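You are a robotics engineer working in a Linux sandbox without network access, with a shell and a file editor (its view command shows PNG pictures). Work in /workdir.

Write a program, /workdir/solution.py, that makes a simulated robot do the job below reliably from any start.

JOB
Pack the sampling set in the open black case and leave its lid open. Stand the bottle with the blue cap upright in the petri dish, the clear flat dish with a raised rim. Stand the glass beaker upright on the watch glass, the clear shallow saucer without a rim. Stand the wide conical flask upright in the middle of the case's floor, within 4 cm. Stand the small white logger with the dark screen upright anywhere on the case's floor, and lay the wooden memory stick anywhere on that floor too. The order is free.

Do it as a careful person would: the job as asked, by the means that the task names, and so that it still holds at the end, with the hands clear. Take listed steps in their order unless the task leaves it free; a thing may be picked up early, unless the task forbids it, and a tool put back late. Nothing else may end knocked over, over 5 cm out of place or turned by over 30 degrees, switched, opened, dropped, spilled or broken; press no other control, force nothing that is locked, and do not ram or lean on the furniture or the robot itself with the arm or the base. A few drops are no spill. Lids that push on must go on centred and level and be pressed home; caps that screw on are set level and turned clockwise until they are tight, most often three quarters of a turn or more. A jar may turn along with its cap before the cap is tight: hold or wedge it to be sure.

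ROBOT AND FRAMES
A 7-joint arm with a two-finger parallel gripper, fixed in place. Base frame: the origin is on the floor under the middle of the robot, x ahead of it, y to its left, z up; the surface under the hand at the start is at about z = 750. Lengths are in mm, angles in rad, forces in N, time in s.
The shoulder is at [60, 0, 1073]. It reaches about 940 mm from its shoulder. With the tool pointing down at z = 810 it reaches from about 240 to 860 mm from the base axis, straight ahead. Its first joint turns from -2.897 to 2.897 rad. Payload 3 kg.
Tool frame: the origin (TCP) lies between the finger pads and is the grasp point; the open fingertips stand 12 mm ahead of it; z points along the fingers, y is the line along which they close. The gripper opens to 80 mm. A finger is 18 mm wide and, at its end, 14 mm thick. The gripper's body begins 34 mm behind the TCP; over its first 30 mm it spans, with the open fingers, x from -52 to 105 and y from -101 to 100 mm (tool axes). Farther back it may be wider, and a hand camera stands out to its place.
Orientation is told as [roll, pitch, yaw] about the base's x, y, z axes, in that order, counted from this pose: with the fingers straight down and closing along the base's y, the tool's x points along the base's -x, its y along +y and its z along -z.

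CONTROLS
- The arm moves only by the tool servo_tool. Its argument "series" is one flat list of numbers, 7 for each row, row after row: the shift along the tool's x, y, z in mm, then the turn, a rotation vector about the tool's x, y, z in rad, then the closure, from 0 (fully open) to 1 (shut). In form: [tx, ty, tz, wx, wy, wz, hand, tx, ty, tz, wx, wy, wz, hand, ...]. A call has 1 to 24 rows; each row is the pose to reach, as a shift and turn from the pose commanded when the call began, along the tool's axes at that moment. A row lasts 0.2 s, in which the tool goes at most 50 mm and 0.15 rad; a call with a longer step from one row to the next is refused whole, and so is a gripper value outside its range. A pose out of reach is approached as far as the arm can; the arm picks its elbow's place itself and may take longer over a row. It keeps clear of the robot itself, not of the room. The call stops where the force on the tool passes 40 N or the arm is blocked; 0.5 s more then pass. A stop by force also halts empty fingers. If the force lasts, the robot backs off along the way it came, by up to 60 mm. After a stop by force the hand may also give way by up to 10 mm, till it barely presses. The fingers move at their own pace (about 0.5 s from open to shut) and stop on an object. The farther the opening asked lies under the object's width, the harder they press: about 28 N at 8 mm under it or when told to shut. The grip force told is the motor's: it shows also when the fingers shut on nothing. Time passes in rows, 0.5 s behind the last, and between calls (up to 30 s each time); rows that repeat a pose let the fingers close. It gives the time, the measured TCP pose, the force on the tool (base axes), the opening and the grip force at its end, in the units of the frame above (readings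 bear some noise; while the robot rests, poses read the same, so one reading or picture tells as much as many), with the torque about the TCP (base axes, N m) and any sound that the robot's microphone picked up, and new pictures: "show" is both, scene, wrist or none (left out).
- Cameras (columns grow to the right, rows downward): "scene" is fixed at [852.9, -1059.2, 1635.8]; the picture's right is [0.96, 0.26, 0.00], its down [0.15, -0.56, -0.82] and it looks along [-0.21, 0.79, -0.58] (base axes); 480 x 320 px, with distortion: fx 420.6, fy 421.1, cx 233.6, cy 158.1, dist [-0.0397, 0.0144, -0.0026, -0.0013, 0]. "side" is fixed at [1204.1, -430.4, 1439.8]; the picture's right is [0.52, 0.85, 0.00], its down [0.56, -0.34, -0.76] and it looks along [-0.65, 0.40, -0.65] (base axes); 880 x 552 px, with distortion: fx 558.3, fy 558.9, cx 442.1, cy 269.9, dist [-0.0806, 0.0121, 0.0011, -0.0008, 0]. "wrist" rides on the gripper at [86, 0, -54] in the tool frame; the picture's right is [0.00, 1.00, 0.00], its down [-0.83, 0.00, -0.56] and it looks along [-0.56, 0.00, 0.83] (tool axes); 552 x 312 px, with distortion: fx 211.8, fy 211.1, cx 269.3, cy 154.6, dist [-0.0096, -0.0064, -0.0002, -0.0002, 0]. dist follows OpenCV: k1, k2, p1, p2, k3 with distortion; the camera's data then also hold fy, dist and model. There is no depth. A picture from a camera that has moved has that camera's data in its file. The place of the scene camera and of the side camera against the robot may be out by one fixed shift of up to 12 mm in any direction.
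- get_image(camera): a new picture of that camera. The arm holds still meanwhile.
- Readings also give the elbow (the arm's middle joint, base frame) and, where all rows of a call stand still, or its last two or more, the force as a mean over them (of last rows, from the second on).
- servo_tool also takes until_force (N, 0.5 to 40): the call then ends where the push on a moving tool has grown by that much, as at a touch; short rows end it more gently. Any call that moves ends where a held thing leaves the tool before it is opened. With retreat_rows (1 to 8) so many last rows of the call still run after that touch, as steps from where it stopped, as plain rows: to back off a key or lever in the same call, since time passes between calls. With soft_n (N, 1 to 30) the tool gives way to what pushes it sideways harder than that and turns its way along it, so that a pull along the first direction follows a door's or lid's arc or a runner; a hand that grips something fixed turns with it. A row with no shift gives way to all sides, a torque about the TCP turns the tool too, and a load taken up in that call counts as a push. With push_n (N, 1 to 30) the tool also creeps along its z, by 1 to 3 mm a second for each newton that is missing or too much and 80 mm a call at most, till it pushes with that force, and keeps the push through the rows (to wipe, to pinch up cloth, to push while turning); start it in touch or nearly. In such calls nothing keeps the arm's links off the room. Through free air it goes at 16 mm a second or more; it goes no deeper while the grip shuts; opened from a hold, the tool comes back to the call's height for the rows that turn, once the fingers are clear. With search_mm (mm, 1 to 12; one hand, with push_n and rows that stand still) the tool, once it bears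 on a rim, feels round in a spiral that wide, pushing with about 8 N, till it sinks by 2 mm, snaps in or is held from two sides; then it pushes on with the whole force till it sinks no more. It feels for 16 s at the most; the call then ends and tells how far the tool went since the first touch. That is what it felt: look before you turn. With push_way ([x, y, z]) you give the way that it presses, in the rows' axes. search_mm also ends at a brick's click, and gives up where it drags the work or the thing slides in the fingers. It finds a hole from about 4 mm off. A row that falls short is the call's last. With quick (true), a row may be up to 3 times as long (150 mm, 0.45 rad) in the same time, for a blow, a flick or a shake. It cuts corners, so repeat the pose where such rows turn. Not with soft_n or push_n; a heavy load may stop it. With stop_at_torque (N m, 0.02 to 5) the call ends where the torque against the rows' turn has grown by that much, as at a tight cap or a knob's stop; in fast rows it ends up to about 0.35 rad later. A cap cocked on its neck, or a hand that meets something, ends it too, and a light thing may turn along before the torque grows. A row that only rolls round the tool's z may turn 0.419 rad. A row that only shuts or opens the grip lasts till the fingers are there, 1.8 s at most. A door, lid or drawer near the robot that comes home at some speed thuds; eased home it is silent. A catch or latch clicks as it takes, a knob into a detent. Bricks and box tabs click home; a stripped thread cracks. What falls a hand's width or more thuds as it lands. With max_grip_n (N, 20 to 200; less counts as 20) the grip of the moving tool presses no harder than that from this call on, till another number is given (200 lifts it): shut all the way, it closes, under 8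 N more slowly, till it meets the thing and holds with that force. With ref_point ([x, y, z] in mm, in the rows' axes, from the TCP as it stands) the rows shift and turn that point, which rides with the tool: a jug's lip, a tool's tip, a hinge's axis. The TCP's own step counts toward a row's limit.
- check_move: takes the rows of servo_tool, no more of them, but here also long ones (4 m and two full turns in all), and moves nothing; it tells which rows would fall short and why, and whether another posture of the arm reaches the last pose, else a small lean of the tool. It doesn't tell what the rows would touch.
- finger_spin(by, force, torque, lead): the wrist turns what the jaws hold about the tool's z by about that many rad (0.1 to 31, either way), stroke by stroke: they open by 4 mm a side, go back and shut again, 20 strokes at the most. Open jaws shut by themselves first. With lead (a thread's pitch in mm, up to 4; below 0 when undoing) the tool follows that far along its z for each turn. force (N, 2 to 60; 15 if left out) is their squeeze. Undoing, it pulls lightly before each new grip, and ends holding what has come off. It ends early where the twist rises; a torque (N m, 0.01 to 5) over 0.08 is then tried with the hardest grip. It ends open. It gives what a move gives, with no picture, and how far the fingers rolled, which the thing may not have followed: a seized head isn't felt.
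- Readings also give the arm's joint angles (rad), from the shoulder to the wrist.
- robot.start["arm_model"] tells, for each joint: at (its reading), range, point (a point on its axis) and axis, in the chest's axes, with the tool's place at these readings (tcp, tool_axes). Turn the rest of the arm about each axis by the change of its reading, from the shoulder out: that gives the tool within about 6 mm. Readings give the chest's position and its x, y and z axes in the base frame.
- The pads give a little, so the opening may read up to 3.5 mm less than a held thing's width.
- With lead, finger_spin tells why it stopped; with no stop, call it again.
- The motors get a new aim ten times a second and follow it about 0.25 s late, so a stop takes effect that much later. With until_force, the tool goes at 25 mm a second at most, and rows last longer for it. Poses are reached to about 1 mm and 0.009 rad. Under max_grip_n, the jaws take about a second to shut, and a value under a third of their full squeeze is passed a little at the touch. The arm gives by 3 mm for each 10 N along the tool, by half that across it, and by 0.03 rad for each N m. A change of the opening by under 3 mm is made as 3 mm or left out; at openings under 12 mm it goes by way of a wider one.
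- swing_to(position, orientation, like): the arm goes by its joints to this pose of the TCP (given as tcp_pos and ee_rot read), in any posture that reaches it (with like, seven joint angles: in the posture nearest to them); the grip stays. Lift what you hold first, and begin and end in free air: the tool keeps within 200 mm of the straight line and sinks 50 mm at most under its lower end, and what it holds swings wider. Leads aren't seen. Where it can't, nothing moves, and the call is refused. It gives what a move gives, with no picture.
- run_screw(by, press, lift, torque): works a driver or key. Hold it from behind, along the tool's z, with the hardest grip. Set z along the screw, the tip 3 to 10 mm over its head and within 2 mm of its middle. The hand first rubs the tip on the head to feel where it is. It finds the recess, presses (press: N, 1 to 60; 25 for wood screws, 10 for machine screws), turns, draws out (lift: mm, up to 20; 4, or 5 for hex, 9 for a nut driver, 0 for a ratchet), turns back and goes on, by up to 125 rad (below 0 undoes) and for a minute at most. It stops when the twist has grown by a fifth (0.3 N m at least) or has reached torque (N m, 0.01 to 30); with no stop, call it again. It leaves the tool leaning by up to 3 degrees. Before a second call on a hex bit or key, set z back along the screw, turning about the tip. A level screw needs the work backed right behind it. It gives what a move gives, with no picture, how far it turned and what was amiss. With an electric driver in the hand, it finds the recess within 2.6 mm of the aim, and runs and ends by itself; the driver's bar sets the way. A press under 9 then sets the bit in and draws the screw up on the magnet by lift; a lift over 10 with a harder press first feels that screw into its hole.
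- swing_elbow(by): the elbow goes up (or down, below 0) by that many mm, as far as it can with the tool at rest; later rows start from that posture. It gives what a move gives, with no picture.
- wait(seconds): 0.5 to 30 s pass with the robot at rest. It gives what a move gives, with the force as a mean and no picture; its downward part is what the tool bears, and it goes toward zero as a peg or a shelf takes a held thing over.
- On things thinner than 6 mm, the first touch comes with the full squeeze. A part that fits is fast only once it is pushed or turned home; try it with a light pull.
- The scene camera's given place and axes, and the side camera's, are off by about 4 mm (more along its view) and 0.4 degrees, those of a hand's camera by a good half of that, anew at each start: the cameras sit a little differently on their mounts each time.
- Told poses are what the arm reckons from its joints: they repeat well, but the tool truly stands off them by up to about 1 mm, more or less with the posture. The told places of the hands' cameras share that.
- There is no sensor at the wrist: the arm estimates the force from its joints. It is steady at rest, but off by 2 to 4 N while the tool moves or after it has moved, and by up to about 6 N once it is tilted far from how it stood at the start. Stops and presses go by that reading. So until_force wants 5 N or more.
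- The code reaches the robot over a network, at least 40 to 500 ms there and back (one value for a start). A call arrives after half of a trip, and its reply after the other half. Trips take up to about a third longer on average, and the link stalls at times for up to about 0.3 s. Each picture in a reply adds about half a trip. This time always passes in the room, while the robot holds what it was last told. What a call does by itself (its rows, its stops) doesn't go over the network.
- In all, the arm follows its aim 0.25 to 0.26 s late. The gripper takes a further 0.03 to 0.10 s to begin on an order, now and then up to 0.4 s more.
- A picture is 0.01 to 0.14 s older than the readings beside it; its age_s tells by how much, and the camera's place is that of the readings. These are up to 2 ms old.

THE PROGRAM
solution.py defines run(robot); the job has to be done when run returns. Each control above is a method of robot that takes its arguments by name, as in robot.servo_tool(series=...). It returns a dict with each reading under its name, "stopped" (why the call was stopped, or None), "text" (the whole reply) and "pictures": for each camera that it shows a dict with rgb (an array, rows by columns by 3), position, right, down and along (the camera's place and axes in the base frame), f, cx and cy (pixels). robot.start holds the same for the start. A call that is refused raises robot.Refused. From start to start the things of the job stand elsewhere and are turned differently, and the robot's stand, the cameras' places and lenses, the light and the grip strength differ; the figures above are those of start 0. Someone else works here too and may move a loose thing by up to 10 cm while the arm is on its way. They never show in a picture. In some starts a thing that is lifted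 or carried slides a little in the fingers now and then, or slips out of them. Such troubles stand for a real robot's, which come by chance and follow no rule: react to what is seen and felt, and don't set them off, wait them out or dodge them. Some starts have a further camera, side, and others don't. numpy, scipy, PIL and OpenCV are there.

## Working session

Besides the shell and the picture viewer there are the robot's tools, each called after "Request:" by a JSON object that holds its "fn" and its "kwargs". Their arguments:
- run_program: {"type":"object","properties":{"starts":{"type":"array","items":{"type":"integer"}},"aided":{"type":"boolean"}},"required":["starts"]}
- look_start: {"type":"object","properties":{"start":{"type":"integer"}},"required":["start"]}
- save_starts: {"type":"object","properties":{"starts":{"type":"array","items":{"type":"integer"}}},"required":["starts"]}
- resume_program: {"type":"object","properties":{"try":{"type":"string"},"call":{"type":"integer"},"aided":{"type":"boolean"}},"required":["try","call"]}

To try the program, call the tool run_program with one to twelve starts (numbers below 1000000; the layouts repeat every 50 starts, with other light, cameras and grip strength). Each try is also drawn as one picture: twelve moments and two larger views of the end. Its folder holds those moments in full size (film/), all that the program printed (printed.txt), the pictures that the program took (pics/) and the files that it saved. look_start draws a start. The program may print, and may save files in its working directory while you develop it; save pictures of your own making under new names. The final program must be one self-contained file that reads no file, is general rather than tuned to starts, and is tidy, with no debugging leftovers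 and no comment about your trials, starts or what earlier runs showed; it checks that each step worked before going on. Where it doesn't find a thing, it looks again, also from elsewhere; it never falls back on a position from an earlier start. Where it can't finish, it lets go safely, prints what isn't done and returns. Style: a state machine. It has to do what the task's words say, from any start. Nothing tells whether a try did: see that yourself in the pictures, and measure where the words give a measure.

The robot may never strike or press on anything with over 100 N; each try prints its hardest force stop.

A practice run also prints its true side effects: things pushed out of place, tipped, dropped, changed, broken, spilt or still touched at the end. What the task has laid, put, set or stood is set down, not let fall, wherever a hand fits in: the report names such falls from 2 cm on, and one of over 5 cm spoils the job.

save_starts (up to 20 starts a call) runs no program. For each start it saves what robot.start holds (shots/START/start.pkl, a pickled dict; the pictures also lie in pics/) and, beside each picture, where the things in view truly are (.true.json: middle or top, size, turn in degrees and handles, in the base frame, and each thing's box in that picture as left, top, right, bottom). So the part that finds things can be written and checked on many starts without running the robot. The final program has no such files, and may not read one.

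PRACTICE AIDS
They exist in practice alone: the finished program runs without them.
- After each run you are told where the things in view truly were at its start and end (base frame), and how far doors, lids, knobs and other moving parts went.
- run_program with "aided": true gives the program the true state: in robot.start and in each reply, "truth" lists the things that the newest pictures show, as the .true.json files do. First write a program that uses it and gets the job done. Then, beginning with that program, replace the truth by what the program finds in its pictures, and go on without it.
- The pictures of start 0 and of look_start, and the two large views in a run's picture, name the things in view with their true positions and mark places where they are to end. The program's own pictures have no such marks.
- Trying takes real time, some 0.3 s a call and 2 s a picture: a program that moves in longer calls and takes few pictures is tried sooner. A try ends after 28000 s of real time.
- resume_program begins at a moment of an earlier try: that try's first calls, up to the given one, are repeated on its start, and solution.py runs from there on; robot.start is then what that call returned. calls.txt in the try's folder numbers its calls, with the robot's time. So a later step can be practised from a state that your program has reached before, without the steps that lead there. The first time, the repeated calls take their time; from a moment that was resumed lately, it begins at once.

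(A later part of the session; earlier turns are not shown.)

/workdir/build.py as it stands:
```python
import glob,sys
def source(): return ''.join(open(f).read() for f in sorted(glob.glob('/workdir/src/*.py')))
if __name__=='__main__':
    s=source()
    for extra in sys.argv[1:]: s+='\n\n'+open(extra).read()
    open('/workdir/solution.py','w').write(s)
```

```bash
cd /workdir && cat src/g_world.py src/f_plan.py
```

```text
# ---------------------------------------------------------------- what is known of the room, and how to pack it

APPROACH, LIFT, MOST_NUDGE = 65.0, 25.0, 8.0
SPARE_AREAS = [Block((-35, -810, -1), (295, -270, 1)), Block((35, 35, COMPUTER_TOP - 1), (300, 170, COMPUTER_TOP + 1))]


class World:
    """The frames of the furniture and of toppled things, the spots (x, y, z, yaw) of the others, and their states."""

    def __init__(self):
        self.workstation = self.case = None
        self.spots, self.toppled = {}, {}
        self.packed, self.returning, self.fallen = set(), set(), set()
        self.failed_grips, self.box, self.clutter, self.bumps = [], [], [], []
        self.unseen = [Block((-2000, -2000, BENCH_Z), (2000, 2000, SAFE_LEVEL))]

    def furniture(self):
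        return ([BENCH] + placed(WORKSTATION, self.workstation)
                + placed(CASE_WALLS + [CASE_FLOOR, LID, LID_CATCH], self.case))

    def solids(self, without=()):
        found = self.furniture()
        for kind, frame in {**{kind: spot_frame(spot) for kind, spot in self.spots.items()}, **self.toppled}.items():
            if kind not in without:
                found += self.box if kind is BOX else placed(kind.solids, frame)
        return found + self.unseen

    def blinds(self):
        """The solids that may hide things from a camera."""
        return placed([COMPUTER, MONITOR], self.workstation) + placed(CASE_WALLS + [LID], self.case) + self.box

    def note_bump(self, tool):
        """Suspect something unseen under each part of the hand that may have met it."""
        parts = apply(tool, [(0, 0, 0), (0, 85, -35), (0, -85, -35), (90, 0, -40)])
        self.bumps += [Cone(BENCH_Z, z, 25, 25, pose(at=(x, y, 0))) for x, y, z in parts]

    def ground(self, chart, dishes=True):
        """The level on which a thing would stand in each cell."""
        level = np.full(chart.shape, BENCH_Z)
        tops = [(KEYBOARD.placed(self.workstation), 24), (COMPUTER.placed(self.workstation), COMPUTER_TOP),
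                (CASE_BODY.placed(self.case), FLOOR_Z)]
        tops += [(part, 106) for part in placed(MONITOR_FOOT, self.workstation)]
        tops += [(dish.solids[0].placed(spot_frame(self.spots[dish])), FLOOR_Z + SEAT[dish])
                 for dish in SEAT if dishes and dish in self.spots]
        for solid, top in tops:
            level[solid.distance(chart.points(solid.frame[2, 3])) < 3] = BENCH_Z + top
        return level

    def below(self, point):
        """The spot on the ground under the point."""
        chart = Chart(point, 0, 1)
        return np.append(chart.points(self.ground(chart)), 0)

    def stances(self, kind, grips):
        """The stances that take the thing, as it stands or lies, by grips in its own frame."""
        if kind in self.toppled:
            return stance_of(self.toppled[kind] @ stance_pose(grips))
        return stance_at(self.spots[kind], grips)

    def vacant(self, kind, chart):
        """The cells in which no other known thing leaves too little room for this one."""
        vacant = np.ones(chart.shape, bool)
        for other, spot in self.spots.items():
            if other is not kind and ((other in SEAT) == (kind in SEAT) or other is FLASK):
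                vacant &= np.linalg.norm(chart.xy - spot[:2], axis=-1) > other.radius + kind.radius - 6
        return vacant

    def spare(self, points):
        """Which of the points lie on a clear part of the bench or of the computer."""
        return np.any([area.distance(points) <= 0 for area in placed(SPARE_AREAS, self.workstation)], 0)

    def in_case(self, points):
        return apply(inverse(self.case), points)

    def unpacked(self):
        return [kind for kind in PACKING_ORDER if kind not in self.packed]

    def has_berth(self, kind):
        return kind not in DISH_FOR or DISH_FOR[kind] in self.spots

    def in_place(self, kind):
        """Whether the thing is known to stand where the job wants it, and not just to have fallen there."""
        if kind not in self.spots or kind in self.fallen or not self.has_berth(kind):
            return False
        spot = self.spots[kind]
        if kind in DISH_FOR:
            return np.linalg.norm(spot[:2] - self.spots[DISH_FOR[kind]][:2]) < 10
        x, y, z = self.in_case(spot[None, :3])[0]
        return abs(z - FLOOR_Z) < 2 and (np.hypot(x, y) < 38 if kind is FLASK else abs(x) < 130 and abs(y) < 110)

    def berths(self, kind):
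        """Places on which the thing may be stood, and the cost of each."""
        if kind in self.returning & self.fallen:
            chart = Chart(apply(self.workstation, [(130, -400, 0)])[0], 540, 60)
            points = chart.points(self.ground(chart)).reshape(-1, 3)
            points = points[self.spare(points) | (points[:, 2] == FLOOR_LEVEL)]
            gap = clearance(points[:, None], 0, above(self.solids(without=[kind]), FLOOR_LEVEL), 130.0)
            inward = apply(inverse(self.workstation), points)[:, 0].clip(None, 90)
            awkward = np.abs(np.hypot(points[:, 0], points[:, 1]) - 600)
            return points, awkward / 400 + (130 - gap) / 80 + (90 - inward) / 80
        if kind in self.returning:
            return self.spots[kind][None, :3], np.zeros(1)
        if kind in DISH_FOR:
            local = np.vstack([ring(off, SEAT[DISH_FOR[kind]], 2 * off + 1) for off in (0, 2, 3, 4, 6)])
            return self.spots[DISH_FOR[kind]][:3] + local, (local[:, :2] ** 2).sum(1) / 6
        if kind is FLASK:
            local = np.vstack([ring(off, FLOOR_Z, off // 2 + 1) for off in (0, 8, 16, 23, 29, 34)])
            return apply(self.case, local), (local[:, :2] ** 2).sum(1) / 800
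        local = grid(np.arange(-112, 113, 16), np.arange(-96, 97, 16), [FLOOR_Z])
        return apply(self.case, local), np.zeros(len(local))

    def kept_free(self, kind):
        """The room that the things still to come will need."""
        solids = []
        for other in (BOTTLE, BEAKER, FLASK):
            if other is not kind and other not in self.packed and self.has_berth(other):
                points, cost = self.berths(other)
                if other is FLASK:
                    around = above(self.solids(without=[FLASK, kind]), FLOOR_LEVEL)
                    gap = clearance(points[:, None] + FLASK.cover[:, :3], FLASK.cover[:, 3], around)
                    cost = cost + crowding(gap, -50)
                solids.append(Cone(0, other.height, 44, 40, pose(at=points[np.argmin(cost)])))
        return solids


def wariness(suspects, stances, opening):
    """The cost of bringing the hand near solids that may or may not be there."""
    return 0.06 * np.maximum(20 - Space(suspects, opening).hand_gap(stances), 0)


def pick_ways(world, kind, grip):
    """Paths from the air into the grip and up again with the thing, and their costs."""
    stances = world.stances(kind, grip.stances)
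    paths = np.concatenate([backed_off(stances[:, None], np.linspace(APPROACH, 0, 5)[:, None]),
                            straight(stances, shifted(stances, LIFT * UP), count=2)], 1)
    space = Space(world.solids(without=[kind]), grip.opening)
    beside = Space(above(space.solids, world.spots[kind][2]), grip.opening)
    cost = crowding(beside.hand_gap(paths).min(1), 1) + np.where(space.hand_gap(stances) < 0, np.inf, 0)
    cost += grip.cost + sum((other is grip) + (other.width == grip.width) for other in world.failed_grips)
    cost += wariness(world.bumps, stances, grip.opening)
    cost += 3 * (Space([PAPER_TAG.placed(world.workstation)], grip.opening).hand_gap(stances) < 1)
    if kind is BEAKER:
        cost += np.where(np.abs(np.sin(grip.stances[:, 3])) > 0.75, np.inf, 0)
    if kind in world.toppled:
        cost += np.where(np.abs(world.toppled[kind] @ stance_pose(grip.stances))[:, 2, 1] > 0.3, np.inf, 0)
    return paths, cost


def place_ways(world, kind, held, opening):
    """Paths that lower a thing held by that stance onto a berth and back off, their costs and the thing's spots."""
    points, cost = world.berths(kind)
    pairs = grid(np.arange(len(points)), ALL_YAWS - held[3] + yaw_of(world.case))
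    index = pairs[:, 0].astype(int)
    spots, cost = np.column_stack([points[index], pairs[:, 1]]), cost[index]
    dish = None if kind in world.returning & world.fallen else DISH_FOR.get(kind)
    space = Space(world.solids(without=[kind, dish]), opening)
    beside = above(space.solids, FLOOR_LEVEL)
    others = beside if dish else beside + world.kept_free(kind)
    gap = clearance(apply(spot_frame(spots), kind.cover[:, :3]), kind.cover[:, 3], others)
    cost = cost + (2.5 * crowding(gap + MOST_NUDGE, 0) if dish else crowding(gap, 1))
    stances = stance_at(spots, held)
    keep = best_of(cost, 900)
    cost[keep] += crowding(Space(beside, opening).hand_gap(stances[keep]), 2)
    cost[keep] += wariness(world.clutter, stances[keep], opening) + wariness(world.bumps, stances[keep], opening)
    keep = keep[best_of(cost[keep], 900 if kind in world.returning else 300)]
    keep = keep[best_of(cost[keep] + space.posture_cost(stances[keep]), 40)]
    spots, stances, cost = spots[keep], stances[keep], cost[keep]
    aside = np.zeros((len(spots), 3))
    if dish:
        inward = unit((world.case[:3, 3] - spots[:, :3]) * (1, 1, 0))
        aside = np.vstack([aside - 14 * world.case[:3, 1], 18 * inward, aside])
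        spots, stances = np.tile(spots, (3, 1)), np.tile(stances, (3, 1))
        cost = np.concatenate([cost, cost + 1, cost + 2])
    down = straight(shifted(stances, 90 * UP + aside * 4 / 3), shifted(stances, 54 * UP + aside * 2 / 3),
                    shifted(stances, 18 * UP), stances, count=2)
    paths = np.concatenate([down, straight(stances, backed_off(stances, APPROACH), count=4)], 1)
    gap = Space(beside, opening, kind, held).hand_gap(down)
    blocked = (gap.min(1) < np.minimum(2, gap[:, -1] - 3)) | (space.hand_gap(paths).min(1) < 0)
    cost += np.where(blocked, np.inf, 0.4 * np.maximum(-gap, 0).sum(1))
    keep = best_of(cost, 40)
    return paths[keep], cost[keep], spots[keep]


GRIP_STEP, SET_STEP = 4, 5

# A grip, its stance in the thing's frame, the swings that lead to it, and the stances of a short shift if it is one.
Move = namedtuple("Move", "grip held swings shift")


def plan_hoist(world, kind, move, joints):
    """The stance up to which a held thing can rise straight, as far as the level at which it travels."""
    stance, space = stance_of(tool_pose(joints)), Space(world.solids(without=[kind]), move.grip.width, kind, move.held)
    rises = np.linspace(0, max(SAFE_LEVEL - stance[2] + move.held[2], 0), 11)
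    paths = shifted(stance, np.minimum.outer(rises, rises)[..., None] * UP)
    gaps, costs = space.hand_gap(paths).min(1), space.follow(joints, paths)[1]
    free = (gaps >= min(gaps[0] - 1, 12)) & (costs <= costs[0] + 0.4) & np.isfinite(costs)
    return paths[np.flatnonzero(free).max(initial=0), -1]


def plan_placing(world, kind, held, grip, joints):
    """The swings that carry a held thing over its berth, the path from there and the thing's spot; or None."""
    paths, costs, spots = place_ways(world, kind, held, grip.opening)
    space = Space(world.solids(without=[kind]), grip.width, kind, held)
    if tool_pose(joints)[2, :3] @ space.upright < 0.9:
        space.upright = None
    index, postures, costs = space.entries(paths, costs, SET_STEP)
    route = space.route(joints, postures, costs)
    return route and (route[0], paths[index[route[1]]], spots[index[route[1]]])


def plan_picking(world, kind, joints, opening):
    """The move that fetches the thing by the best grip by which it can then be packed; or None."""
    space, options, ranked = Space(world.solids(without=[kind]), opening), [], []
    for grip in TOPPLED[kind].grips if kind in world.toppled else kind.grips:
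        paths, cost = pick_ways(world, kind, grip)
        keep = best_of(cost, 24)
        total = cost[keep] + space.posture_cost(paths[keep, GRIP_STEP])
        if np.isfinite(total).any():
            keep = keep[best_of(total, 14)]
            options.append((total.min(), grip, grip.stances[keep], paths[keep], cost[keep]))
    for least, grip, stances, paths, cost in sorted(options, key=lambda o: o[0]):
        if len(ranked) >= 4 and least + 1.2 > min(r[0] for r in ranked):
            break
        ways, placing, _ = place_ways(world, kind, stances[0], grip.opening)
        placing = space.entries(ways[:8], placing[:8], SET_STEP)[2]
        index, postures, cost = space.entries(paths, cost, GRIP_STEP)
        if len(placing) and len(cost):
            ranked.append((cost.min() + placing.min(), grip, stances[index], paths[index], postures, cost))
    for _, grip, stances, paths, postures, cost in sorted(ranked, key=lambda r: r[0])[:6]:
        route = Space(world.solids(), max(opening, grip.opening)).route(joints, postures, cost)
        if route:
            swings, k = route
            if plan_placing(world, kind, stances[k], grip, space.follow(postures[k], paths[k, None])[0][0]):
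                return Move(grip, stances[k], swings, None)
    return None


def plan_look(world, joints, mount, target, eye):
    """The swings that aim the hand's camera at the target from near the eye; or None."""
    space = Space(world.solids(), FULL_OPENING)
    offsets = np.random.default_rng(0).normal(0, 40, (25, 3)) * np.append(0, np.linspace(0.3, 1.6, 24))[:, None]
    eyes, costs = eye + offsets, np.linalg.norm(offsets, axis=1) / 67
    for solid in world.blinds():
        costs = costs + np.where(solid.hides(target, eyes), np.inf, 0)
    keep = best_of(costs, 25)
    along = target - eyes[keep]
    bearing, dip = np.arctan2(along[:, 1], along[:, 0]), np.arctan2(np.hypot(along[:, 0], along[:, 1]), along[:, 2])
    rolls = ALL_YAWS[::2]
    cameras = pose((turn(2, bearing) @ turn(1, dip))[:, None] @ turn(2, rolls), eyes[keep, None]).reshape(-1, 4, 4)
    tools = cameras @ inverse(mount)
    costs = np.repeat(costs[keep], len(rolls)) + crowding(space.tool_gap(tools), 22) + 0.5 * (1 + tools[:, 2, 2])
    keep = best_of(costs, 300)
    postures, reached = natural_joints(tools[keep])
    costs = np.where(reached & (space.gap(postures) > 15), costs[keep] + space.arm_cost(postures), np.inf)
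    keep = best_of(costs + 0.3 * np.abs((postures - joints) / LONGEST_SWING).max(1), 30)
    route = space.route(joints, postures[keep], costs[keep])
    return route and route[0]


# ---------------------------------------------------------------- planning moves

TRUNK = [Cone(-400, 130, 105, 105, pose(at=SHOULDER)), Block((-260, -190, 0), (190, 190, 745))]
HAND_CORNERS = np.vstack([balls(grid([0], [-76, 76], [-98, -60]), 30), PALM_BALLS[-3:-2]])
ARM_SLACK = 8.0
SAFE_LEVEL = BENCH_Z + 175
POSTURE_SEEDS = np.vstack([grid([0, 0.6, -0.6, 1.2, -1.2], [1]), grid([0, 0.7, -0.7], [-1])])
LONGEST_SWING = np.array([1.0, 0.9, 1.0, 0.9, 1.4, 1.2, 2.0])


def straight(*stances, count=5):
    """Evenly spaced stances along the lines through the given ones, without the first."""
    share = np.linspace(0, 1, count + 1)[1:, None]
    return np.concatenate([a[..., None, :] + share * (b - a)[..., None, :]
                           for a, b in zip(stances, stances[1:])], -2)


def crowding(gap, least):
    """The cost of coming that close to something; below the least gap it is endless."""
    return np.where(gap < least, np.inf, 10 / np.maximum(gap + 2, 1))


def best_of(costs, count):
    order = np.argsort(costs)[:count]
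    return order[np.isfinite(costs[order])]


class Space:
    """The room as it stands for a hand with some opening, and with a thing held by some stance."""

    def __init__(self, solids, opening, kind=None, held=None):
        self.solids, self.cover, self.upright = list(solids), hand_balls(opening), None
        if kind is not None:
            thing = inverse(stance_pose(held))
            self.cover = np.vstack([self.cover, balls(apply(thing, kind.cover[:, :3]), kind.cover[:, 3])])
            self.upright = thing[:3, 2]

    def tool_gap(self, tools):
        return clearance(apply(tools, self.cover[:, :3]), self.cover[:, 3], self.solids + TRUNK)

    def hand_gap(self, stances):
        return self.tool_gap(stance_pose(stances))

    def arm_gap(self, frames):
        """How far the arm stays from the room and from its own hand."""
        corners = apply(inverse(frames[..., 4, :, :]) @ frames[..., 7, :, :], HAND_CORNERS[:, :3])
        forearm = ARM_BALLS[4]
        apart = np.linalg.norm(corners[..., None, :] - forearm[:, :3], axis=-1) - HAND_CORNERS[:, 3:] - forearm[:, 3]
        room = clearance(*arm_balls(frames), self.solids, 40 + ARM_SLACK) - ARM_SLACK
        return np.minimum(room, apart.min((-1, -2)) + 10)

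    def gap(self, joints):
        frames = link_frames(joints)
        return np.minimum(self.arm_gap(frames), self.tool_gap(frames[..., 7, :, :]))

    def arm_cost(self, joints):
        """The cost of postures, for nearness to the room, to the joints' limits and to a straight or flipped wrist."""
        slack = np.minimum(joints - JOINT_LOW, JOINT_HIGH - joints).min(-1)
        return (crowding(self.arm_gap(link_frames(joints)), 2) + 0.04 / (slack + 0.03)
                + 0.03 / (np.abs(joints[..., 5]) + 0.02) + 0.5 * (joints[..., 5] < 0) + 0.1 * np.abs(joints[..., 2]))

    def posture_cost(self, stances):
        """The cost of the most natural posture that reaches each stance; endless if there is none."""
        cost = np.full(len(stances), np.inf)
        goals = stance_pose(stances)
        near = np.linalg.norm(goals[:, :3, 3] - 207 * goals[:, :3, 2] - SHOULDER, axis=1) < 805
        for seed in POSTURE_SEEDS:
            todo = np.flatnonzero(near & np.isinf(cost))
            if len(todo):
                joints, reached = natural_joints(goals[todo], *seed)
                cost[todo[reached]] = self.arm_cost(joints[reached])
        return cost

    def follow(self, joints, paths):
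        """The postures in which the arm ends these paths of stances, and the worst cost on the way."""
        joints = np.array(np.broadcast_to(joints, (len(paths), 7)))
        cost = np.zeros(len(paths))
        for k in range(paths.shape[1]):
            alive = np.flatnonzero(np.isfinite(cost))
            if len(alive):
                after, reached = solve_joints(stance_pose(paths[alive, k]), joints[alive], 8)
                smooth = np.abs(after - joints[alive]).max(1) < 0.4
                joints[alive] = after
                cost[alive] = np.where(reached & smooth, np.maximum(cost[alive], self.arm_cost(after)), np.inf)
        return joints, cost

    def entries(self, paths, costs, tightest=0):
        """Postures from which the arm can follow the paths: each one's path, joints and cost."""
        index = np.tile(np.arange(len(paths)), len(POSTURE_SEEDS))
        seeds = np.repeat(POSTURE_SEEDS, len(paths), 0)
        joints, reached = natural_joints(stance_pose(paths[index, tightest]), *seeds.T)
        index, joints = index[reached], joints[reached]
        first, before = self.follow(joints, paths[index, tightest::-1])
        after = self.follow(joints, paths[index, tightest:])[1]
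        cost = costs[index] + np.maximum(before, after)
        keep = best_of(cost, 40)
        return index[keep], first[keep], cost[keep]

    def righted(self, tools):
        """The tool poses, turned as little as it takes to hold any load upright."""
        if self.upright is None:
            return tools
        lean = tools[:, :3, :3] @ self.upright
        axis = np.cross(lean, UP)
        axis *= (np.arccos(np.clip(lean[:, 2], -1, 1)) / (np.linalg.norm(axis, axis=1) + 1e-9))[:, None]
        return pose(from_rotvec(axis) @ tools[:, :3, :3], tools[:, :3, 3])

    def stations(self, joints, goals, count, spread, random):
        """Free postures strewn about the ways from the joints to the goals, any load upright."""
        share = np.clip(random.uniform(-0.25, 1.25, (count, 1)), 0, 1)
        seeds = joints + share * (goals[random.integers(len(goals), size=count)] - joints)
        size = spread * random.uniform(0.1, 1, (count, 1))
        seeds = np.clip(seeds + size * random.normal(0, 0.15, (count, 7)) * LONGEST_SWING, JOINT_LOW, JOINT_HIGH)
        tools = tool_pose(seeds)
        inward = (tools[:, :3, 3] - SHOULDER) * (1, 1, 0) * random.uniform(-0.1, 0.3, (count, 1))
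        shift = random.normal(0, 50, (count, 3)) + random.uniform(0, 280, (count, 1)) * UP - inward
        ends = np.tile(np.vstack([joints, goals]), (3, 1))
        rises = np.repeat([60, 110, 170], len(ends) // 3)[:, None] * UP
        tools = np.vstack([moved(tools, size * shift), moved(tool_pose(ends), rises)])
        found = solve_joints(self.righted(tools), np.vstack([seeds, ends]), 8)[0]
        for _ in range(3):
            found = solve_joints(self.righted(tool_pose(found)), found, 2)[0]
        tools = tool_pose(found)
        return found[(np.abs(self.righted(tools) - tools).max((1, 2)) < 0.03) & (self.gap(found) > 20)]

    def swing_cost(self, a, b, gap_a, gap_b):
        """The cost of going by the joints from postures a to b, whose own gaps are given."""
        share = np.linspace(0, 1, 17)[1:-1, None]
        frames = link_frames(a[:, None] + share * (b - a)[:, None])
        tools, ends = frames[..., 7, :, :], tool_pose(np.stack([a, b], 1))[..., :3, 3]
        gap = np.minimum(self.arm_gap(frames), self.tool_gap(tools))
        away = np.linalg.norm(tools[..., None, :3, 3] - ends[:, None], axis=-1)
        least = np.minimum(18, (np.stack([gap_a, gap_b], 1)[:, None] - 2 + 0.1 * away).min(-1))
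        bad = (ends[..., 2].min(1) - tools[..., 2, 3].min(1) > 35) | (away.sum(-1).max(1) > away[:, 0].sum(-1) + 90)
        if self.upright is not None:
            bad |= (tools[..., 2, :3] @ self.upright).min(1) < np.cos(0.17)
        return np.where(bad, np.inf, 3 * (crowding(gap, least) - crowding(40, 0)).mean(1))

    def skimming(self, nodes):
        """For each pair of postures, the cost of travelling low over the bench between them."""
        tools = tool_pose(nodes)
        low = SAFE_LEVEL - (apply(tools, self.cover[:, :3])[..., 2] - self.cover[:, 3]).min(1)
        shares = np.linspace(0.1, 0.9, 5)[:, None, None]
        depth = np.maximum(shares * low[:, None] + (1 - shares) * low, 0).mean(0)
        return depth * np.linalg.norm(tools[:, None, :2, 3] - tools[:, :2, 3], axis=-1) / 4000

    def route(self, joints, goals, costs):
        """The postures through which the arm swings to the most worthwhile goal, and its index; or None."""
        random = np.random.default_rng(0)
        for count, spread in ((130, 1.0), (260, 1.6), (500, 2.0), (900, 1.4)) if len(goals) else ():
            likely = goals[best_of(costs + 0.4 * np.abs((goals - joints) / LONGEST_SWING).max(1), int(8 * spread))]
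            way = self.search(np.vstack([joints, goals, self.stations(joints, likely, count, spread, random)]), costs)
            if way:
                return way
        return None

    def search(self, nodes, costs):
        """The cheapest way from the first node to one of those behind it that have costs, trying few swings."""
        gaps, goals = self.gap(nodes), np.arange(len(costs)) + 1
        apart = np.abs((nodes[:, None] - nodes) / LONGEST_SWING)
        hoped = np.where(apart.max(-1) < 1, 0.12 + 0.25 * np.linalg.norm(apart, axis=-1) ** 1.5, np.inf)
        hoped += self.skimming(nodes)
        tried, found = np.isinf(hoped) | np.eye(len(nodes), dtype=bool), None
        for batch in (15, 30, 60, 120, 200, 300, 400, 500, 600, 700, 800):
            before = dijkstra(hoped, indices=0)
            after = (dijkstra(hoped, indices=goals) + costs[:, None]).min(0)
            if np.isinf(after[0]) or (found and found[0] < after[0] + 0.1 + batch / 250):
                break
            through = np.where(tried, np.inf, before[:, None] + hoped + after)
            i, j = np.unravel_index(best_of(through.ravel(), batch), through.shape)
            if len(i):
                hoped[i, j] = hoped[j, i] = hoped[i, j] + self.swing_cost(nodes[i], nodes[j], gaps[i], gaps[j])
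                tried[i, j] = tried[j, i] = True
            length, previous = dijkstra(np.where(tried, hoped, np.inf), indices=0, return_predecessors=True)
            for goal in best_of(length[goals] + costs, 1):
                way = [goals[goal]]
                while previous[way[0]] > 0:
                    way.insert(0, previous[way[0]])
                found = length[goals[goal]] + costs[goal], nodes[way], goal
        return found and found[1:]
```

```bash
cd /workdir && cat src/j_job.py
```

```text
# ---------------------------------------------------------------- the job

MOST_SETBACKS = 6
FIRM_SQUEEZE, LIGHT_SQUEEZE = 11.0, 1.5


class Packer:
    """The job as a state machine: each state is a method that returns the next one, or None at the end."""

    def __init__(self, robot):
        self.arm, self.world = Arm(robot), World()
        self.scout = Scout(self.arm, self.world)
        self.setbacks, self.unreviewed, self.second_round = Counter(), set(), False
        self.kind = self.move = self.path = self.berth = self.box_home = None

    def run(self):
        state = self.survey
        while state:
            try:
                state = state()
            except Exception as error:
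                print(f"The step '{state.__name__}' failed: {error!r}")
                state = self.finish if state == self.give_up else self.give_up

    def survey(self):
        """Find the furniture and the things to pack."""
        if not self.scout.find_furniture():
            return self.finish
        self.scout.find_vessels()
        self.scout.find_small_things()
        self.world.unseen = []
        return self.inspect_case

    def inspect_case(self):
        """Find the dishes, and see whether the black box leaves room for the vessels."""
        self.arm.jaws(FULL_OPENING)
        self.scout.find_in_case()
        if not box_in_the_way(self.world) or self.setbacks[BOX] >= 2:
            return self.choose
        if not self.setbacks[BOX]:
            self.box_home = self.world.spots[BOX].copy()
        self.kind = BOX
        self.setbacks[BOX] += 1
        if not Footprint(self.world.box).on_side:
            return self.push_box
        self.move = plan_box_shift(self.world, self.box_home, self.arm.joints, self.arm.opening)
        return self.approach if self.move else self.choose

    def push_box(self):
        """Push the flat box a little off the middle with shut fingers."""
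        arm, plan = self.arm, plan_box_push(self.world, self.box_home, self.arm.joints)
        if not plan:
            return self.choose
        swings, (over, _, before, pushed) = plan
        arm.jaws(0)
        if arm.swing(swings):
            if arm.slide((before, 6), until_force=8):
                arm.slide((pushed, 3), until_force=7)
            arm.slide((before, 10), (over, 12))
        return self.inspect_case

    def choose(self):
        """Take up the first thing that is still to be packed and can be."""
        world, hand = self.world, (self.arm.joints, self.arm.opening)
        for kind in world.unpacked():
            self.kind, world.returning = kind, {kind} & set(world.toppled)
            if self.setbacks[kind] > MOST_SETBACKS:
                continue
            if kind in world.toppled:
                self.move = plan_picking(world, kind, *hand)
                if self.move:
                    return self.take_toppled
                continue
            if kind not in world.spots:
                return self.search
            if not world.has_berth(kind):
                continue
            if kind is BEAKER and not self.scout.spout_known:
                return self.examine
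            self.move = plan_picking(world, kind, *hand) or plan_freeing(world, kind, *hand)
            if self.move:
                return self.approach
        return self.review

    def search(self):
        """Look all over for a thing that hasn't been found."""
        self.setbacks[self.kind] += 1 if self.scout.find_anywhere(self.kind) else MOST_SETBACKS + 1
        if self.world.in_place(self.kind):
            self.world.packed.add(self.kind)
        return self.choose

    def examine(self):
        """Find the beaker's spout, since the open fingers only fit beside it."""
        return self.choose if self.scout.find_spout() else self.relocate

    def approach(self):
        """Bring the open hand before the thing, seeing on the way that it is still there."""
        arm, kind = self.arm, self.kind
        arm.jaws(max(arm.asked, self.move.grip.opening))
        demands = (0.2, 5) if self.setbacks[kind] else (0.3, 4)
        if not arm.swing(self.move.swings) or (kind is not BOX and not self.scout.confirm(kind, arm.view(), *demands)):
            return self.relocate
        arm.jaws(self.move.grip.opening)
        stance = stance_at(self.world.spots[kind], self.move.held)
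        if not arm.slide((backed_off(stance, 32), 5), until_force=8):
            self.world.note_bump(arm.aim)
        elif kind is BOX or self.scout.shows(kind, arm.view(), 0.15, 6):
            return self.grasp
        arm.slide((backed_off(stance, APPROACH), 12))
        return self.relocate

    def relocate(self):
        """Look for a thing that may not be where it was thought to be."""
        world, kind = self.world, self.kind
        if kind is BOX:
            return self.inspect_case
        self.setbacks[kind] += 1
        world.toppled.pop(kind, None)
        if not self.scout.find_again(kind, world.spots[kind]):
            del world.spots[kind]
        elif world.in_place(kind):
            world.packed.add(kind)
        return self.choose

    def grasp(self):
        """Seat the thing in the hand and lift it with an eased grip, which won't flick it away should it slip."""
        arm, stance = self.arm, stance_at(self.world.spots[self.kind], self.move.held)
        arm.slide((stance, 5), until_force=7)
        if np.linalg.norm(arm.tool[:3, 3] - stance[:3]) < 3:
            arm.jaws(self.move.grip.width - FIRM_SQUEEZE)
            arm.jaws(max(arm.opening - LIGHT_SQUEEZE, 0))
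            if self.holding() and arm.slide((shifted(stance, LIFT * UP), 8)) and self.holding():
                return self.try_hold
        self.world.failed_grips.append(self.move.grip)
        return self.release

    def try_hold(self):
        """See how the lifted thing sits in the hand; if it has slid far, stand it down to take it anew."""
        slid = self.kind is not BOX and self.note_slide(self.arm.view()) > 8
        if slid and self.setbacks[self.kind] < MOST_SETBACKS - 2:
            print(f"The {self.kind.name} slid in the fingers; taking it anew.")
            self.touch_down(self.world.spots[self.kind][2] + self.move.held[2])
            return self.release
        return self.hoist if self.move.shift is None else self.shift

    def shift(self):
        """Take the thing a short way and stand it down again, or back where it was if that is blocked."""
        (*track, low), lifted = self.move.shift, self.arm.stance
        self.arm.slide(*[(stance, 5) for stance in track], until_force=10)
        if not self.touch_down(low[2]) and self.holding():
            self.arm.slide((lifted, 5))
            self.touch_down(lifted[2] - LIFT)
        return self.release if self.holding() else self.recover

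    def release(self):
        """Let go of a thing that isn't packed yet."""
        if self.holding():
            self.world.spots[self.kind][:2] = self.held_frame()[:2, 3]
        self.let_go()
        return self.relocate

    def hoist(self):
        """Raise the thing gently from among its neighbours."""
        self.arm.slide((plan_hoist(self.world, self.kind, self.move, self.arm.joints), 8))
        return self.carry if self.holding() else self.recover

    def carry(self):
        """Swing the thing over its berth."""
        plan = plan_placing(self.world, self.kind, self.move.held, self.move.grip, self.arm.joints)
        if not plan:
            return self.turn_back
        swings, self.path, self.berth = plan
        arrived = self.arm.swing(swings)
        if not self.holding():
            return self.recover
        return self.aim if arrived else self.retry

    def aim(self):
        """See that the thing hasn't slid in the hand and that its dish is still below."""
        view, dish = self.arm.view(), DISH_FOR.get(self.kind)
        slid = self.note_slide(view)
        gone = dish and self.scout.finds_elsewhere(dish, [view], placed(self.kind.solids, self.held_frame()))
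        return self.retry if slid or gone else self.set_down

    def set_down(self):
        """Lower the thing till it touches, and let go if that is on its berth."""
        arm, low = self.arm, self.path[SET_STEP]
        arm.slide(*[(stance, 5) for stance in self.path[1:4]], until_force=7)
        down = self.touch_down(low[2])
        if not self.holding():
            return self.recover
        if not down and not self.world.returning:
            self.note_slide(arm.view())
            if self.held_frame()[2, 3] > self.berth[2] + 8:
                self.world.note_bump(arm.aim)
                arm.slide((self.path[0], 8))
                return self.retry
        self.world.spots[self.kind] = np.append(self.held_frame()[:2, 3], self.berth[2:])
        self.world.fallen.discard(self.kind)
        self.scout.evidence[self.kind] = []
        self.let_go()
        self.unreviewed = {*PACKING_ORDER, *SEAT}
        return self.check

    def retry(self):
        """Go for the berth again with what is known now, unless that has failed too often."""
        self.setbacks[self.kind] += 1
        allowed = MOST_SETBACKS + (3 if self.world.returning else 0)
        return self.turn_back if self.setbacks[self.kind] > allowed else self.carry

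    def turn_back(self):
        """Take a thing that can't be packed back to where it stood, or else stand it straight down."""
        if not self.world.returning:
            self.world.returning.add(self.kind)
            self.setbacks[self.kind] += 2
            return self.carry
        self.stand_down()
        return self.release

    def check(self):
        """See that the thing stands where it was put. Off its berth, a vessel is then measured anew."""
        if not self.scout.confirm(self.kind, self.arm.view(), 0.25, 6):
            return self.relocate
        if self.world.in_place(self.kind):
            self.world.packed.add(self.kind)
            return self.choose
        self.setbacks[self.kind] += self.kind is LOGGER
        return self.choose if self.kind is LOGGER else self.relocate

    def recover(self):
        """Look for a thing that has slipped out of the hand."""
        print(f"The {self.kind.name} slipped out of the hand; looking for it.")
        self.world.fallen.add(self.kind)
        self.world.spots[self.kind] = self.world.below(self.held_frame()[:3, 3])
        self.arm.jaws(FULL_OPENING)
        return self.relocate

    def take_toppled(self):
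        """Lift a toppled thing with a firm grip, so that it can be turned upright and stood on a free spot."""
        arm, world, grip = self.arm, self.world, self.move.grip
        arm.jaws(max(arm.asked, grip.opening))
        if not arm.swing(self.move.swings) or not self.scout.shows_toppled(self.kind, arm.view()):
            return self.relocate
        arm.jaws(grip.opening)
        stance = world.stances(self.kind, self.move.held)
        if arm.slide((stance, 5), until_force=7):
            arm.jaws(grip.width - FIRM_SQUEEZE)
            if self.holding() and arm.slide((shifted(stance, LIFT * UP), 8)) and self.holding():
                del world.toppled[self.kind]
                return self.hoist
        world.failed_grips.append(grip)
        self.let_go()
        return self.relocate

    def review(self):
        """Look the case over from above, and see to any packed thing that doesn't show in its place."""
        world, scout = self.world, self.scout
        doubtful, dishes = self.unreviewed & world.packed, self.unreviewed & set(SEAT) & set(world.spots)
        self.arm.jaws(FULL_OPENING)
        views = []
        for views in scout.tour(world.case, CASE_STOPS, 2) if doubtful else ():
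            doubtful = {kind for kind in doubtful if not any(scout.confirm(kind, view, 0.3, 4) for view in views[::-1])}
            if not doubtful:
                break
        for dish in dishes if views else ():
            scout.finds_elsewhere(dish, views)
        self.unreviewed = doubtful | {kind for kind in world.packed if not world.in_place(kind)}
        if not self.unreviewed:
            return self.finish if not world.unpacked() or self.second_round else self.start_over
        self.kind = self.unreviewed.pop()
        world.packed.remove(self.kind)
        return self.relocate

    def start_over(self):
        """Give whatever is still unpacked a few more goes, with a fresh look at its dish."""
        self.second_round = True
        for kind in self.world.unpacked():
            self.setbacks[kind] = min(self.setbacks[kind], MOST_SETBACKS - 3)
        dishes = [dish for kind, dish in DISH_FOR.items() if kind in self.world.unpacked()]
        if dishes:
            self.scout.find_dishes_again(dishes)
        return self.choose

    def give_up(self):
        """Stand down whatever is held."""
        if self.move and self.holding():
            self.stand_down()
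            self.let_go()
        return self.finish

    def finish(self):
        left = [kind.name for kind in self.world.unpacked()]
        print("Not done: " + ", ".join(left) if left else "All five things are packed.")

    def holding(self):
        arm = self.arm
        squeezing = arm.asked < arm.opening and arm.reading["finger_force"] > 2
        return squeezing and abs(arm.opening - self.move.grip.width) < 6

    def held_frame(self):
        return self.arm.aim @ inverse(stance_pose(self.move.held))

    def note_slide(self, view):
        """How far the picture shows the held thing to have slid, which is allowed for from here on."""
        frame = self.held_frame()
        slide = slide_in_hand(self.kind, frame, self.arm.aim, view)
        self.move = self.move._replace(held=shifted(self.move.held, -slide @ frame[:3, :3]))
        return np.linalg.norm(slide)

    def touch_down(self, level):
        """Lower what is held till it meets its support; true if the hand is then as low as that level."""
        arm, height = self.arm, self.arm.aim[2, 3] - level
        arm.slide((moved(arm.aim, min(5 - height, 0) * UP), 3), (moved(arm.aim, -(height + 14) * UP), 1), until_force=5)
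        return arm.tool[2, 3] < level + 8

    def stand_down(self):
        self.arm.slide((moved(self.arm.aim, (BENCH_Z - 40 - self.held_frame()[2, 3]) * UP), 4), until_force=7)

    def let_go(self):
        self.arm.jaws(self.move.grip.opening)
        self.arm.slide((backed_off(self.arm.stance, APPROACH), 12))


def run(robot):
    Packer(robot).run()
```

```bash
cd /workdir && ls runs/036_start435/ && sed -n 133,138p runs/036_start435/calls.txt | cut -c1-600; sed -n 202,206p runs/036_start435/calls.txt | cut -c1-600; cat lib.py; cat x/dev.py | head -120
```

```text
calls.txt
film
film.png
log.pkl
log.txt
pics
printed.txt
solution.py
worlds.pkl
133 207.2 s swing_to
134 209.8 s swing_to
135 210.8 s swing_to
136 212.1 s swing_to
137 213.4 s swing_to
138 214.8 s swing_to
202 301.4 s swing_to
203 302.6 s swing_to
204 303.8 s swing_to
205 305.1 s swing_to
206 306.6 s swing_to
import build,time,sys,os
from util import *
exec(compile(build.source(),'all','exec'))
np.set_printoptions(suppress=True,linewidth=200,precision=2)
def sviews(s,cams=('scene','side','wrist')):
    d=start(s);return [View(d['pictures'][c],np.array(d['joint angles']),d['opening'],told_frame(d['pictures'][c]) if c=='wrist' else None) for c in cams]
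def wrap(a): return (a+np.pi)%(2*np.pi)-np.pi
def truecase(s):
    c,a=casepose(truth(s));return flat_pose(c[0],c[1],750,a)
def rtool(r): return pose(Rotation.from_euler("xyz", r["ee_rot"]).as_matrix() @ TOOL_DOWN, r["tcp_pos"])
def shots(run,tags=None):
    "pictures of a recorded run: dicts with view, tag, truth, tool, opening, n"
    log=pickle.load(open(f'/workdir/runs/{run}/log.pkl','rb'));out=[];last=None;r=log[0][2];T={}
    M=camera_mount(r['pictures']['wrist'],np.array(r['joint angles']),rtool(r),r['opening'])
    for n,(name,args,r,tag) in enumerate(log):
        if 'time' in r: last=r
        T={**T,**{t['name']:t for t in r.get('truth',[])}}
        for c,p in (r.get('pictures') or {}).items():
            if tags and not any((tag or 'start').endswith(t) for t in tags): continue
            v=View(p,np.array(last['joint angles']),last['opening'],rtool(last)@M if c=='wrist' else None)
            out.append(dict(view=v,cam=c,tag=tag or 'start',truth={t['name']:t for t in r.get('truth',[])},all=T,n=n,opening=last['opening'],joints=np.array(last['joint angles']),tool=rtool(last)))
    return out
def bgr(v,g=.7): return np.ascontiguousarray(gam(v.rgb[...,::-1].astype(np.uint8),g))
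def runs(*pre): return [r for r in sorted(os.listdir('/workdir/runs')) if r[:3] in pre and os.path.exists(f'/workdir/runs/{r}/log.pkl')]
def tc(S):
    for sh in S:
        if 'tool case' in sh['truth']:
            t=sh['truth']['tool case'];c=t.get('centre',t.get('top'));return flat_pose(c[0],c[1],750,np.radians(t['yaw']))
def tframe(t): return flat_pose(*t['centre'][:2],t['foot_top_z'][0],np.radians(t['yaw']))
def alltruth(s):
    T={}
    for k in (s%50,s%50+50):
        if os.path.exists(f'/workdir/shots/{k}'): T={**truth(k),**T}
    return T
def truews(s,T=None):
    T={**alltruth(s),**(T or {})}
    if 'space key' in T:
        k=np.array(T['space key']['centre']);a=0 if k[1]>400 else -np.pi/4
        return flat_pose(*(k-turn(2,a)@[355-360,424-582,0])[:2],750,a)
KN={k.name:k for k in PACKING_ORDER+[WHITE_STICK,PETRI,WATCH_GLASS,BOX]}
def lworld(run,tag=None,i=-1):
    "World as the program knew it when it entered a state"
    W=pickle.load(open(f'/workdir/runs/{run}/worlds.pkl','rb'));d=[x for x in W if tag is None or x['tag'].startswith(tag)][i];w=World()
    w.workstation,w.case,w.spots,w.packed,w.unseen=d['ws'],d['case'],{KN[k]:v for k,v in d['spots'].items()},{KN[k] for k in d['packed']},[]
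    w.box=[Block(-h,h,f) for h,f in d['box']]
    w.toppled={KN[k]:v for k,v in d.get('toppled',{}).items()};w.fallen=set(w.toppled);w.returning=set(w.toppled)
    w.clutter=[Block(-h,h,f) for h,f in d.get('clutter',[])]
    if w.box: w.spots[BOX]=Footprint(w.box).spot
    return w,d
import pickle,time,traceback
NAMES={'water bottle':BOTTLE,'lab beaker':BEAKER,'conical flask':FLASK,'room logger':LOGGER,'wooden memory stick':STICK,'petri dish':PETRI,'watch glass':WATCH_GLASS,'white memory stick':WHITE_STICK}
TN={v:k for k,v in NAMES.items()}
class Rec:
    def __init__(self,robot):
        self.r=robot;self.start=robot.start;self.Refused=robot.Refused;self.log=[('start',{},robot.start,'')];self.T={};self.tag='';self.f=open('log.txt','w');self.cur=None;self.notes=[];self.up(robot.start)
    def up(self,r):
        for t in r.get('truth',[]):
            n=t['name']+(' body' if t['name']=='tool case' and 'top' not in t else '');o=self.T.get(n);c=lambda t:np.array(t.get('centre',t.get('top')))
            if o and 'lot tag' not in n and 'cap' not in n and 'vial' not in n and 'key' not in n and (np.abs(c(o)-c(t)).max()>3 or abs(o.get('tilt',0)-t.get('tilt',0))>3) and not(n==self.cur and self.tag.split()[0] in('grasp','carry','set_down','check','try_hold','hoist','aim','shift','take_toppled')):
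                self.say('  MOVED',n,c(o),c(t),t.get('tilt'));(self.tag[-3:]=='box' and 'box' in n) or self.notes.append(f'moved {n} {np.linalg.norm(c(o)-c(t)):.0f} t{t.get("tilt")} @{self.tag}')
            self.T[n]=t
    def say(self,*a): print(*a,file=self.f,flush=True)
    def __getattr__(self,n):
        def call(**k):
            try: r=getattr(self.r,n)(**k)
            except self.Refused as e: self.say('REFUSED',n,e,self.log[-1][2].get('joint angles'),np.round(k.get('like',0),3).tolist());self.notes.append('refused');raise
            self.log.append((n,k,r,self.tag))
            if 'time' in r:
                st=r['stopped'] or ''
                if st and 'as much as was asked' not in st: self.notes.append(f'stop@{self.tag}:{st[:60]}')
                self.say('   ',len(self.log)-1,n[:5],round(r['time']),r['tcp_pos'],r['force'],r['opening'],r['finger_force'],st[:100],[l[:90] for l in r['text'].split('\n') if l.split(':')[0] not in ('time','tcp_pos','ee_rot','force','wrist_torque','opening','finger_force','joint angles','elbow','chest position','chest axes','mean force',"joints allow a turn about the tool's z of") and not l.startswith('stopped') and l] or '')
            else:
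                t=[t for t in r.get('truth',[]) if t['name']==self.cur]
                self.say('   ',len(self.log)-1,'pic',*([t[0]['centre'],t[0]['foot_top_z'],t[0]['yaw'],t[0]['tilt']] if t else []))
            self.up(r)
            return r
        return call
def err(R,kind,frame):
    t=R.T.get(TN.get(kind))
    if not t: return '?'
    e=frame[:2,3]-t['centre'][:2];y=np.degrees(yaw_of(frame))-t['yaw']
    return f'e{e} z{frame[2,3]-t["foot_top_z"][0]:.0f}'+(f' y{(y+180)%360-180:.0f}' if kind in(LOGGER,STICK,WHITE_STICK) else '')
def spy(R):
    kind_of={k.looks:k for k in NAMES.values()}
    search,confirm,box,pick,fw,fc=Looks.search,Scout.confirm,find_box,plan_picking,find_workstation,find_case
    def s(self,views,*a,**k):
        t0=time.time();f,g=search(self,views,*a,**k);kd=kind_of.get(self);R.say('  search',kd and kd.name,len(views),f'{g:.2f}',err(R,kd,f),f'{time.time()-t0:.1f}s');return f,g
    def c(self,kind,view,*a):
        known=spot_frame(self.world.spots[kind]);f,g=kind.looks.refit(known,[view],self.world.blinds());ok=confirm(self,kind,view,*a)
        R.say('  confirm',kind.name,ok,f'{g:.2f} shift {np.linalg.norm((f-known)[:3,3]):.1f}','single',err(R,kind,f),'now',err(R,kind,spot_frame(self.world.spots[kind])),f'spout {(np.degrees(self.world.spots[kind][3])-R.T.get(TN[kind],{}).get("yaw",0))%360-180:.0f}' if kind is BEAKER else '');return ok
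    fs=Scout.find_spout
    def sp(self):
        r=fs(self);e=(np.degrees(self.world.spots[BEAKER][3])-R.T[TN[BEAKER]]['yaw'])%360-180;R.say('  spout',r,round(e))
        if r and abs(e)>20: R.notes.append(f'spout{e:.0f}')
        return r
    Scout.find_spout=sp
    sh,sl,fe=Scout.shows,slide_in_hand,Scout.finds_elsewhere
    def shows(self,kind,view,least,leeway):
        ok=sh(self,kind,view,least,leeway)
        if least<0.2:
            known=spot_frame(self.world.spots[kind]);f,g=kind.looks.refit(known,[view],self.world.blinds());R.say('  shows',kind.name,ok,f'{g:.2f} shift {np.linalg.norm((f-known)[:3,3]):.1f}')
        return ok
    def slide(kind,frame,tool,view):
        r=sl(kind,frame,tool,view);t=R.T[TN[kind]];true=np.array([*t['centre'][:2],t['foot_top_z'][0]])-frame[:3,3];R.say('  slide',r,'true',true,t['tilt'])
        if r.any() or np.linalg.norm(true)>5: R.notes.append(f'slide@{R.tag} {r} true{true}')
        return r
    def elsewhere(self,dish,*a):
        r=fe(self,dish,*a)
        if r: R.notes.append(f'elsewhere {dish.name} @{R.tag} {err(R,dish,spot_frame(self.world.spots[dish]))}')
        return r
    Scout.shows,Scout.finds_elsewhere=shows,elsewhere;globals().update(slide_in_hand=slide)
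    st,ku,sw,skt=search_toppled,key_upwards,Scout.shows_toppled,Scout.seek_toppled
    def terr(kind,f):
        t=R.T[TN[kind]];return f"e{apply(f,[t['size'][2]/2*UP])[0]-t['centre']} t{np.degrees(np.arccos(f[2,2])):.0f}/{t['tilt']}"
    def st2(kind,*a):
        t0=time.time();f,g=st(kind,*a);R.say('  toppled',kind.name,f'{g:.2f}',terr(kind,f),f'{time.time()-t0:.0f}s');return f,g
    def skt2(self,kind,*a):
        r=skt(self,kind,*a);f=self.world.toppled.get(kind)
        if r: R.say('  seek_toppled',kind.name,'stands' if f is None else terr(kind,f))
        return r
    def ku2(f,V,S):
        r=ku(f,V,S);ff=r@pose(turn(1,np.pi),76*UP);ok=np.linalg.norm(apply(r,[77*UP])[0]-R.T['logger key']['centre'])<30
        R.say('  key',ok,*[np.array([1e8*key_mark(x,v,S) for v in V]) for x in (r,ff)]);ok or R.notes.append('KEY WRONG');return r
    def sw2(self,kind,view):
        R.say('  shows_toppled',kind.name,fit(self.world.toppled[kind],[view],TOPPLED[kind].looks.matcher(self.world.blinds()),QUIVER,(5,3))[1]);return sw(self,kind,view)
    Scout.shows_toppled,Scout.seek_toppled=sw2,skt2;globals().update(search_toppled=st2,key_upwards=ku2)
    def b(*a):
        r=box(*a);R.say('  box',f'{r[1]:.2f}',r[0] and r[0][0].frame[:3,3],[(t['centre'],t['yaw'],t['tilt']) for n,t in R.T.items() if 'box' in n]);return r
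    def p(w,k,*a):
        t0=time.time();r=pick(w,k,*a);R.say('  plan',k.name,r and f'w{r[0].width} tilt{np.degrees(r[1][4]):.0f} n{len(r[2])}',f'{time.time()-t0:.0f}s')
        if not r and 'noplan '+k.name[:6] not in R.notes: R.notes.append('noplan '+k.name[:6])
        return r
    def w(*a): r=fw(*a);R.say('  ws',r[0][:2,3],f'{np.degrees(yaw_of(r[0])):.1f} {r[1]:.2f}');return r
    def cs(*a): r=fc(*a);R.say('  case',r[0][:2,3],f'{np.degrees(yaw_of(r[0])):.1f} {r[1]:.2f}',R.T.get('tool case'));return r
    Looks.search,Scout.confirm=s,c;globals().update(find_box=b,plan_picking=p,find_workstation=w,find_case=cs)
def verdict(R):
    T=R.T;out=[]
    try:
        t=T['tool case'];c=t.get('centre',t.get('top'));C=flat_pose(c[0],c[1],750,np.radians(t['yaw']))
        for k in PACKING_ORDER:
            t=T[TN[k]];p=apply(inverse(C),[t['centre']])[0];z=t['foot_top_z'][0]
            d=np.linalg.norm(np.array(t['centre'][:2])-T[TN[DISH_FOR[k]]]['centre'][:2]) if k in DISH_FOR else np.hypot(*p[:2])
            ok=(t['tilt']<5 or k is STICK) and (d<9 if k in DISH_FOR else abs(z-754)<2 and (d<40 if k is FLASK else abs(p[0])<130 and abs(p[1])<110))
            out.append(f'{k.name[:3]}'+(f'{d:.0f}' if k not in(STICK,LOGGER) else '')+('' if ok else f'!BAD(z{z:.0f},t{t["tilt"]})'))
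    except KeyError as e: out.append(f'no truth {e}')
    return ' '.join(out)
def run(robot):
    np.set_printoptions(suppress=True,precision=1,linewidth=250)
    R=Rec(robot);spy(R);t0=time.time();states=[];worlds=[]
    try:
        P=Packer(R);state=P.survey
        while state:
            R.cur=TN.get(P.kind);R.tag=state.__name__+' '+(P.kind.name.split()[-1] if P.kind else '');R.say(R.tag)
            w=P.world;worlds.append(dict(tag=R.tag,n=len(R.log),ws=w.workstation,case=w.case,spots={k.name:v for k,v in w.spots.items()},packed=[k.name for k in w.packed],box=[(b.half,b.frame) for b in w.box],clutter=[(b.half,b.frame) for b in w.clutter],toppled={k.name:v for k,v in w.toppled.items()},joints=P.arm.joints,opening=P.arm.opening,held=P.move and P.move.held,path=P.path))
            if state.__name__ not in('survey','inspect_case','choose','examine','approach','grasp','try_hold','hoist','aim','carry','set_down','check','review','finish'): R.notes.append(R.tag)
            state=state()
    except Exception: R.say(traceback.format_exc());R.notes.append('CRASH '+traceback.format_exc().split('\n')[-2])
    finally:
        pickle.dump(R.log,open('log.pkl','wb'));pickle.dump(worlds,open('worlds.pkl','wb'))
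        R.say('SUMMARY',verdict(R),f'{time.time()-t0:.0f}s calls{len(R.log)}','; '.join(R.notes))
```

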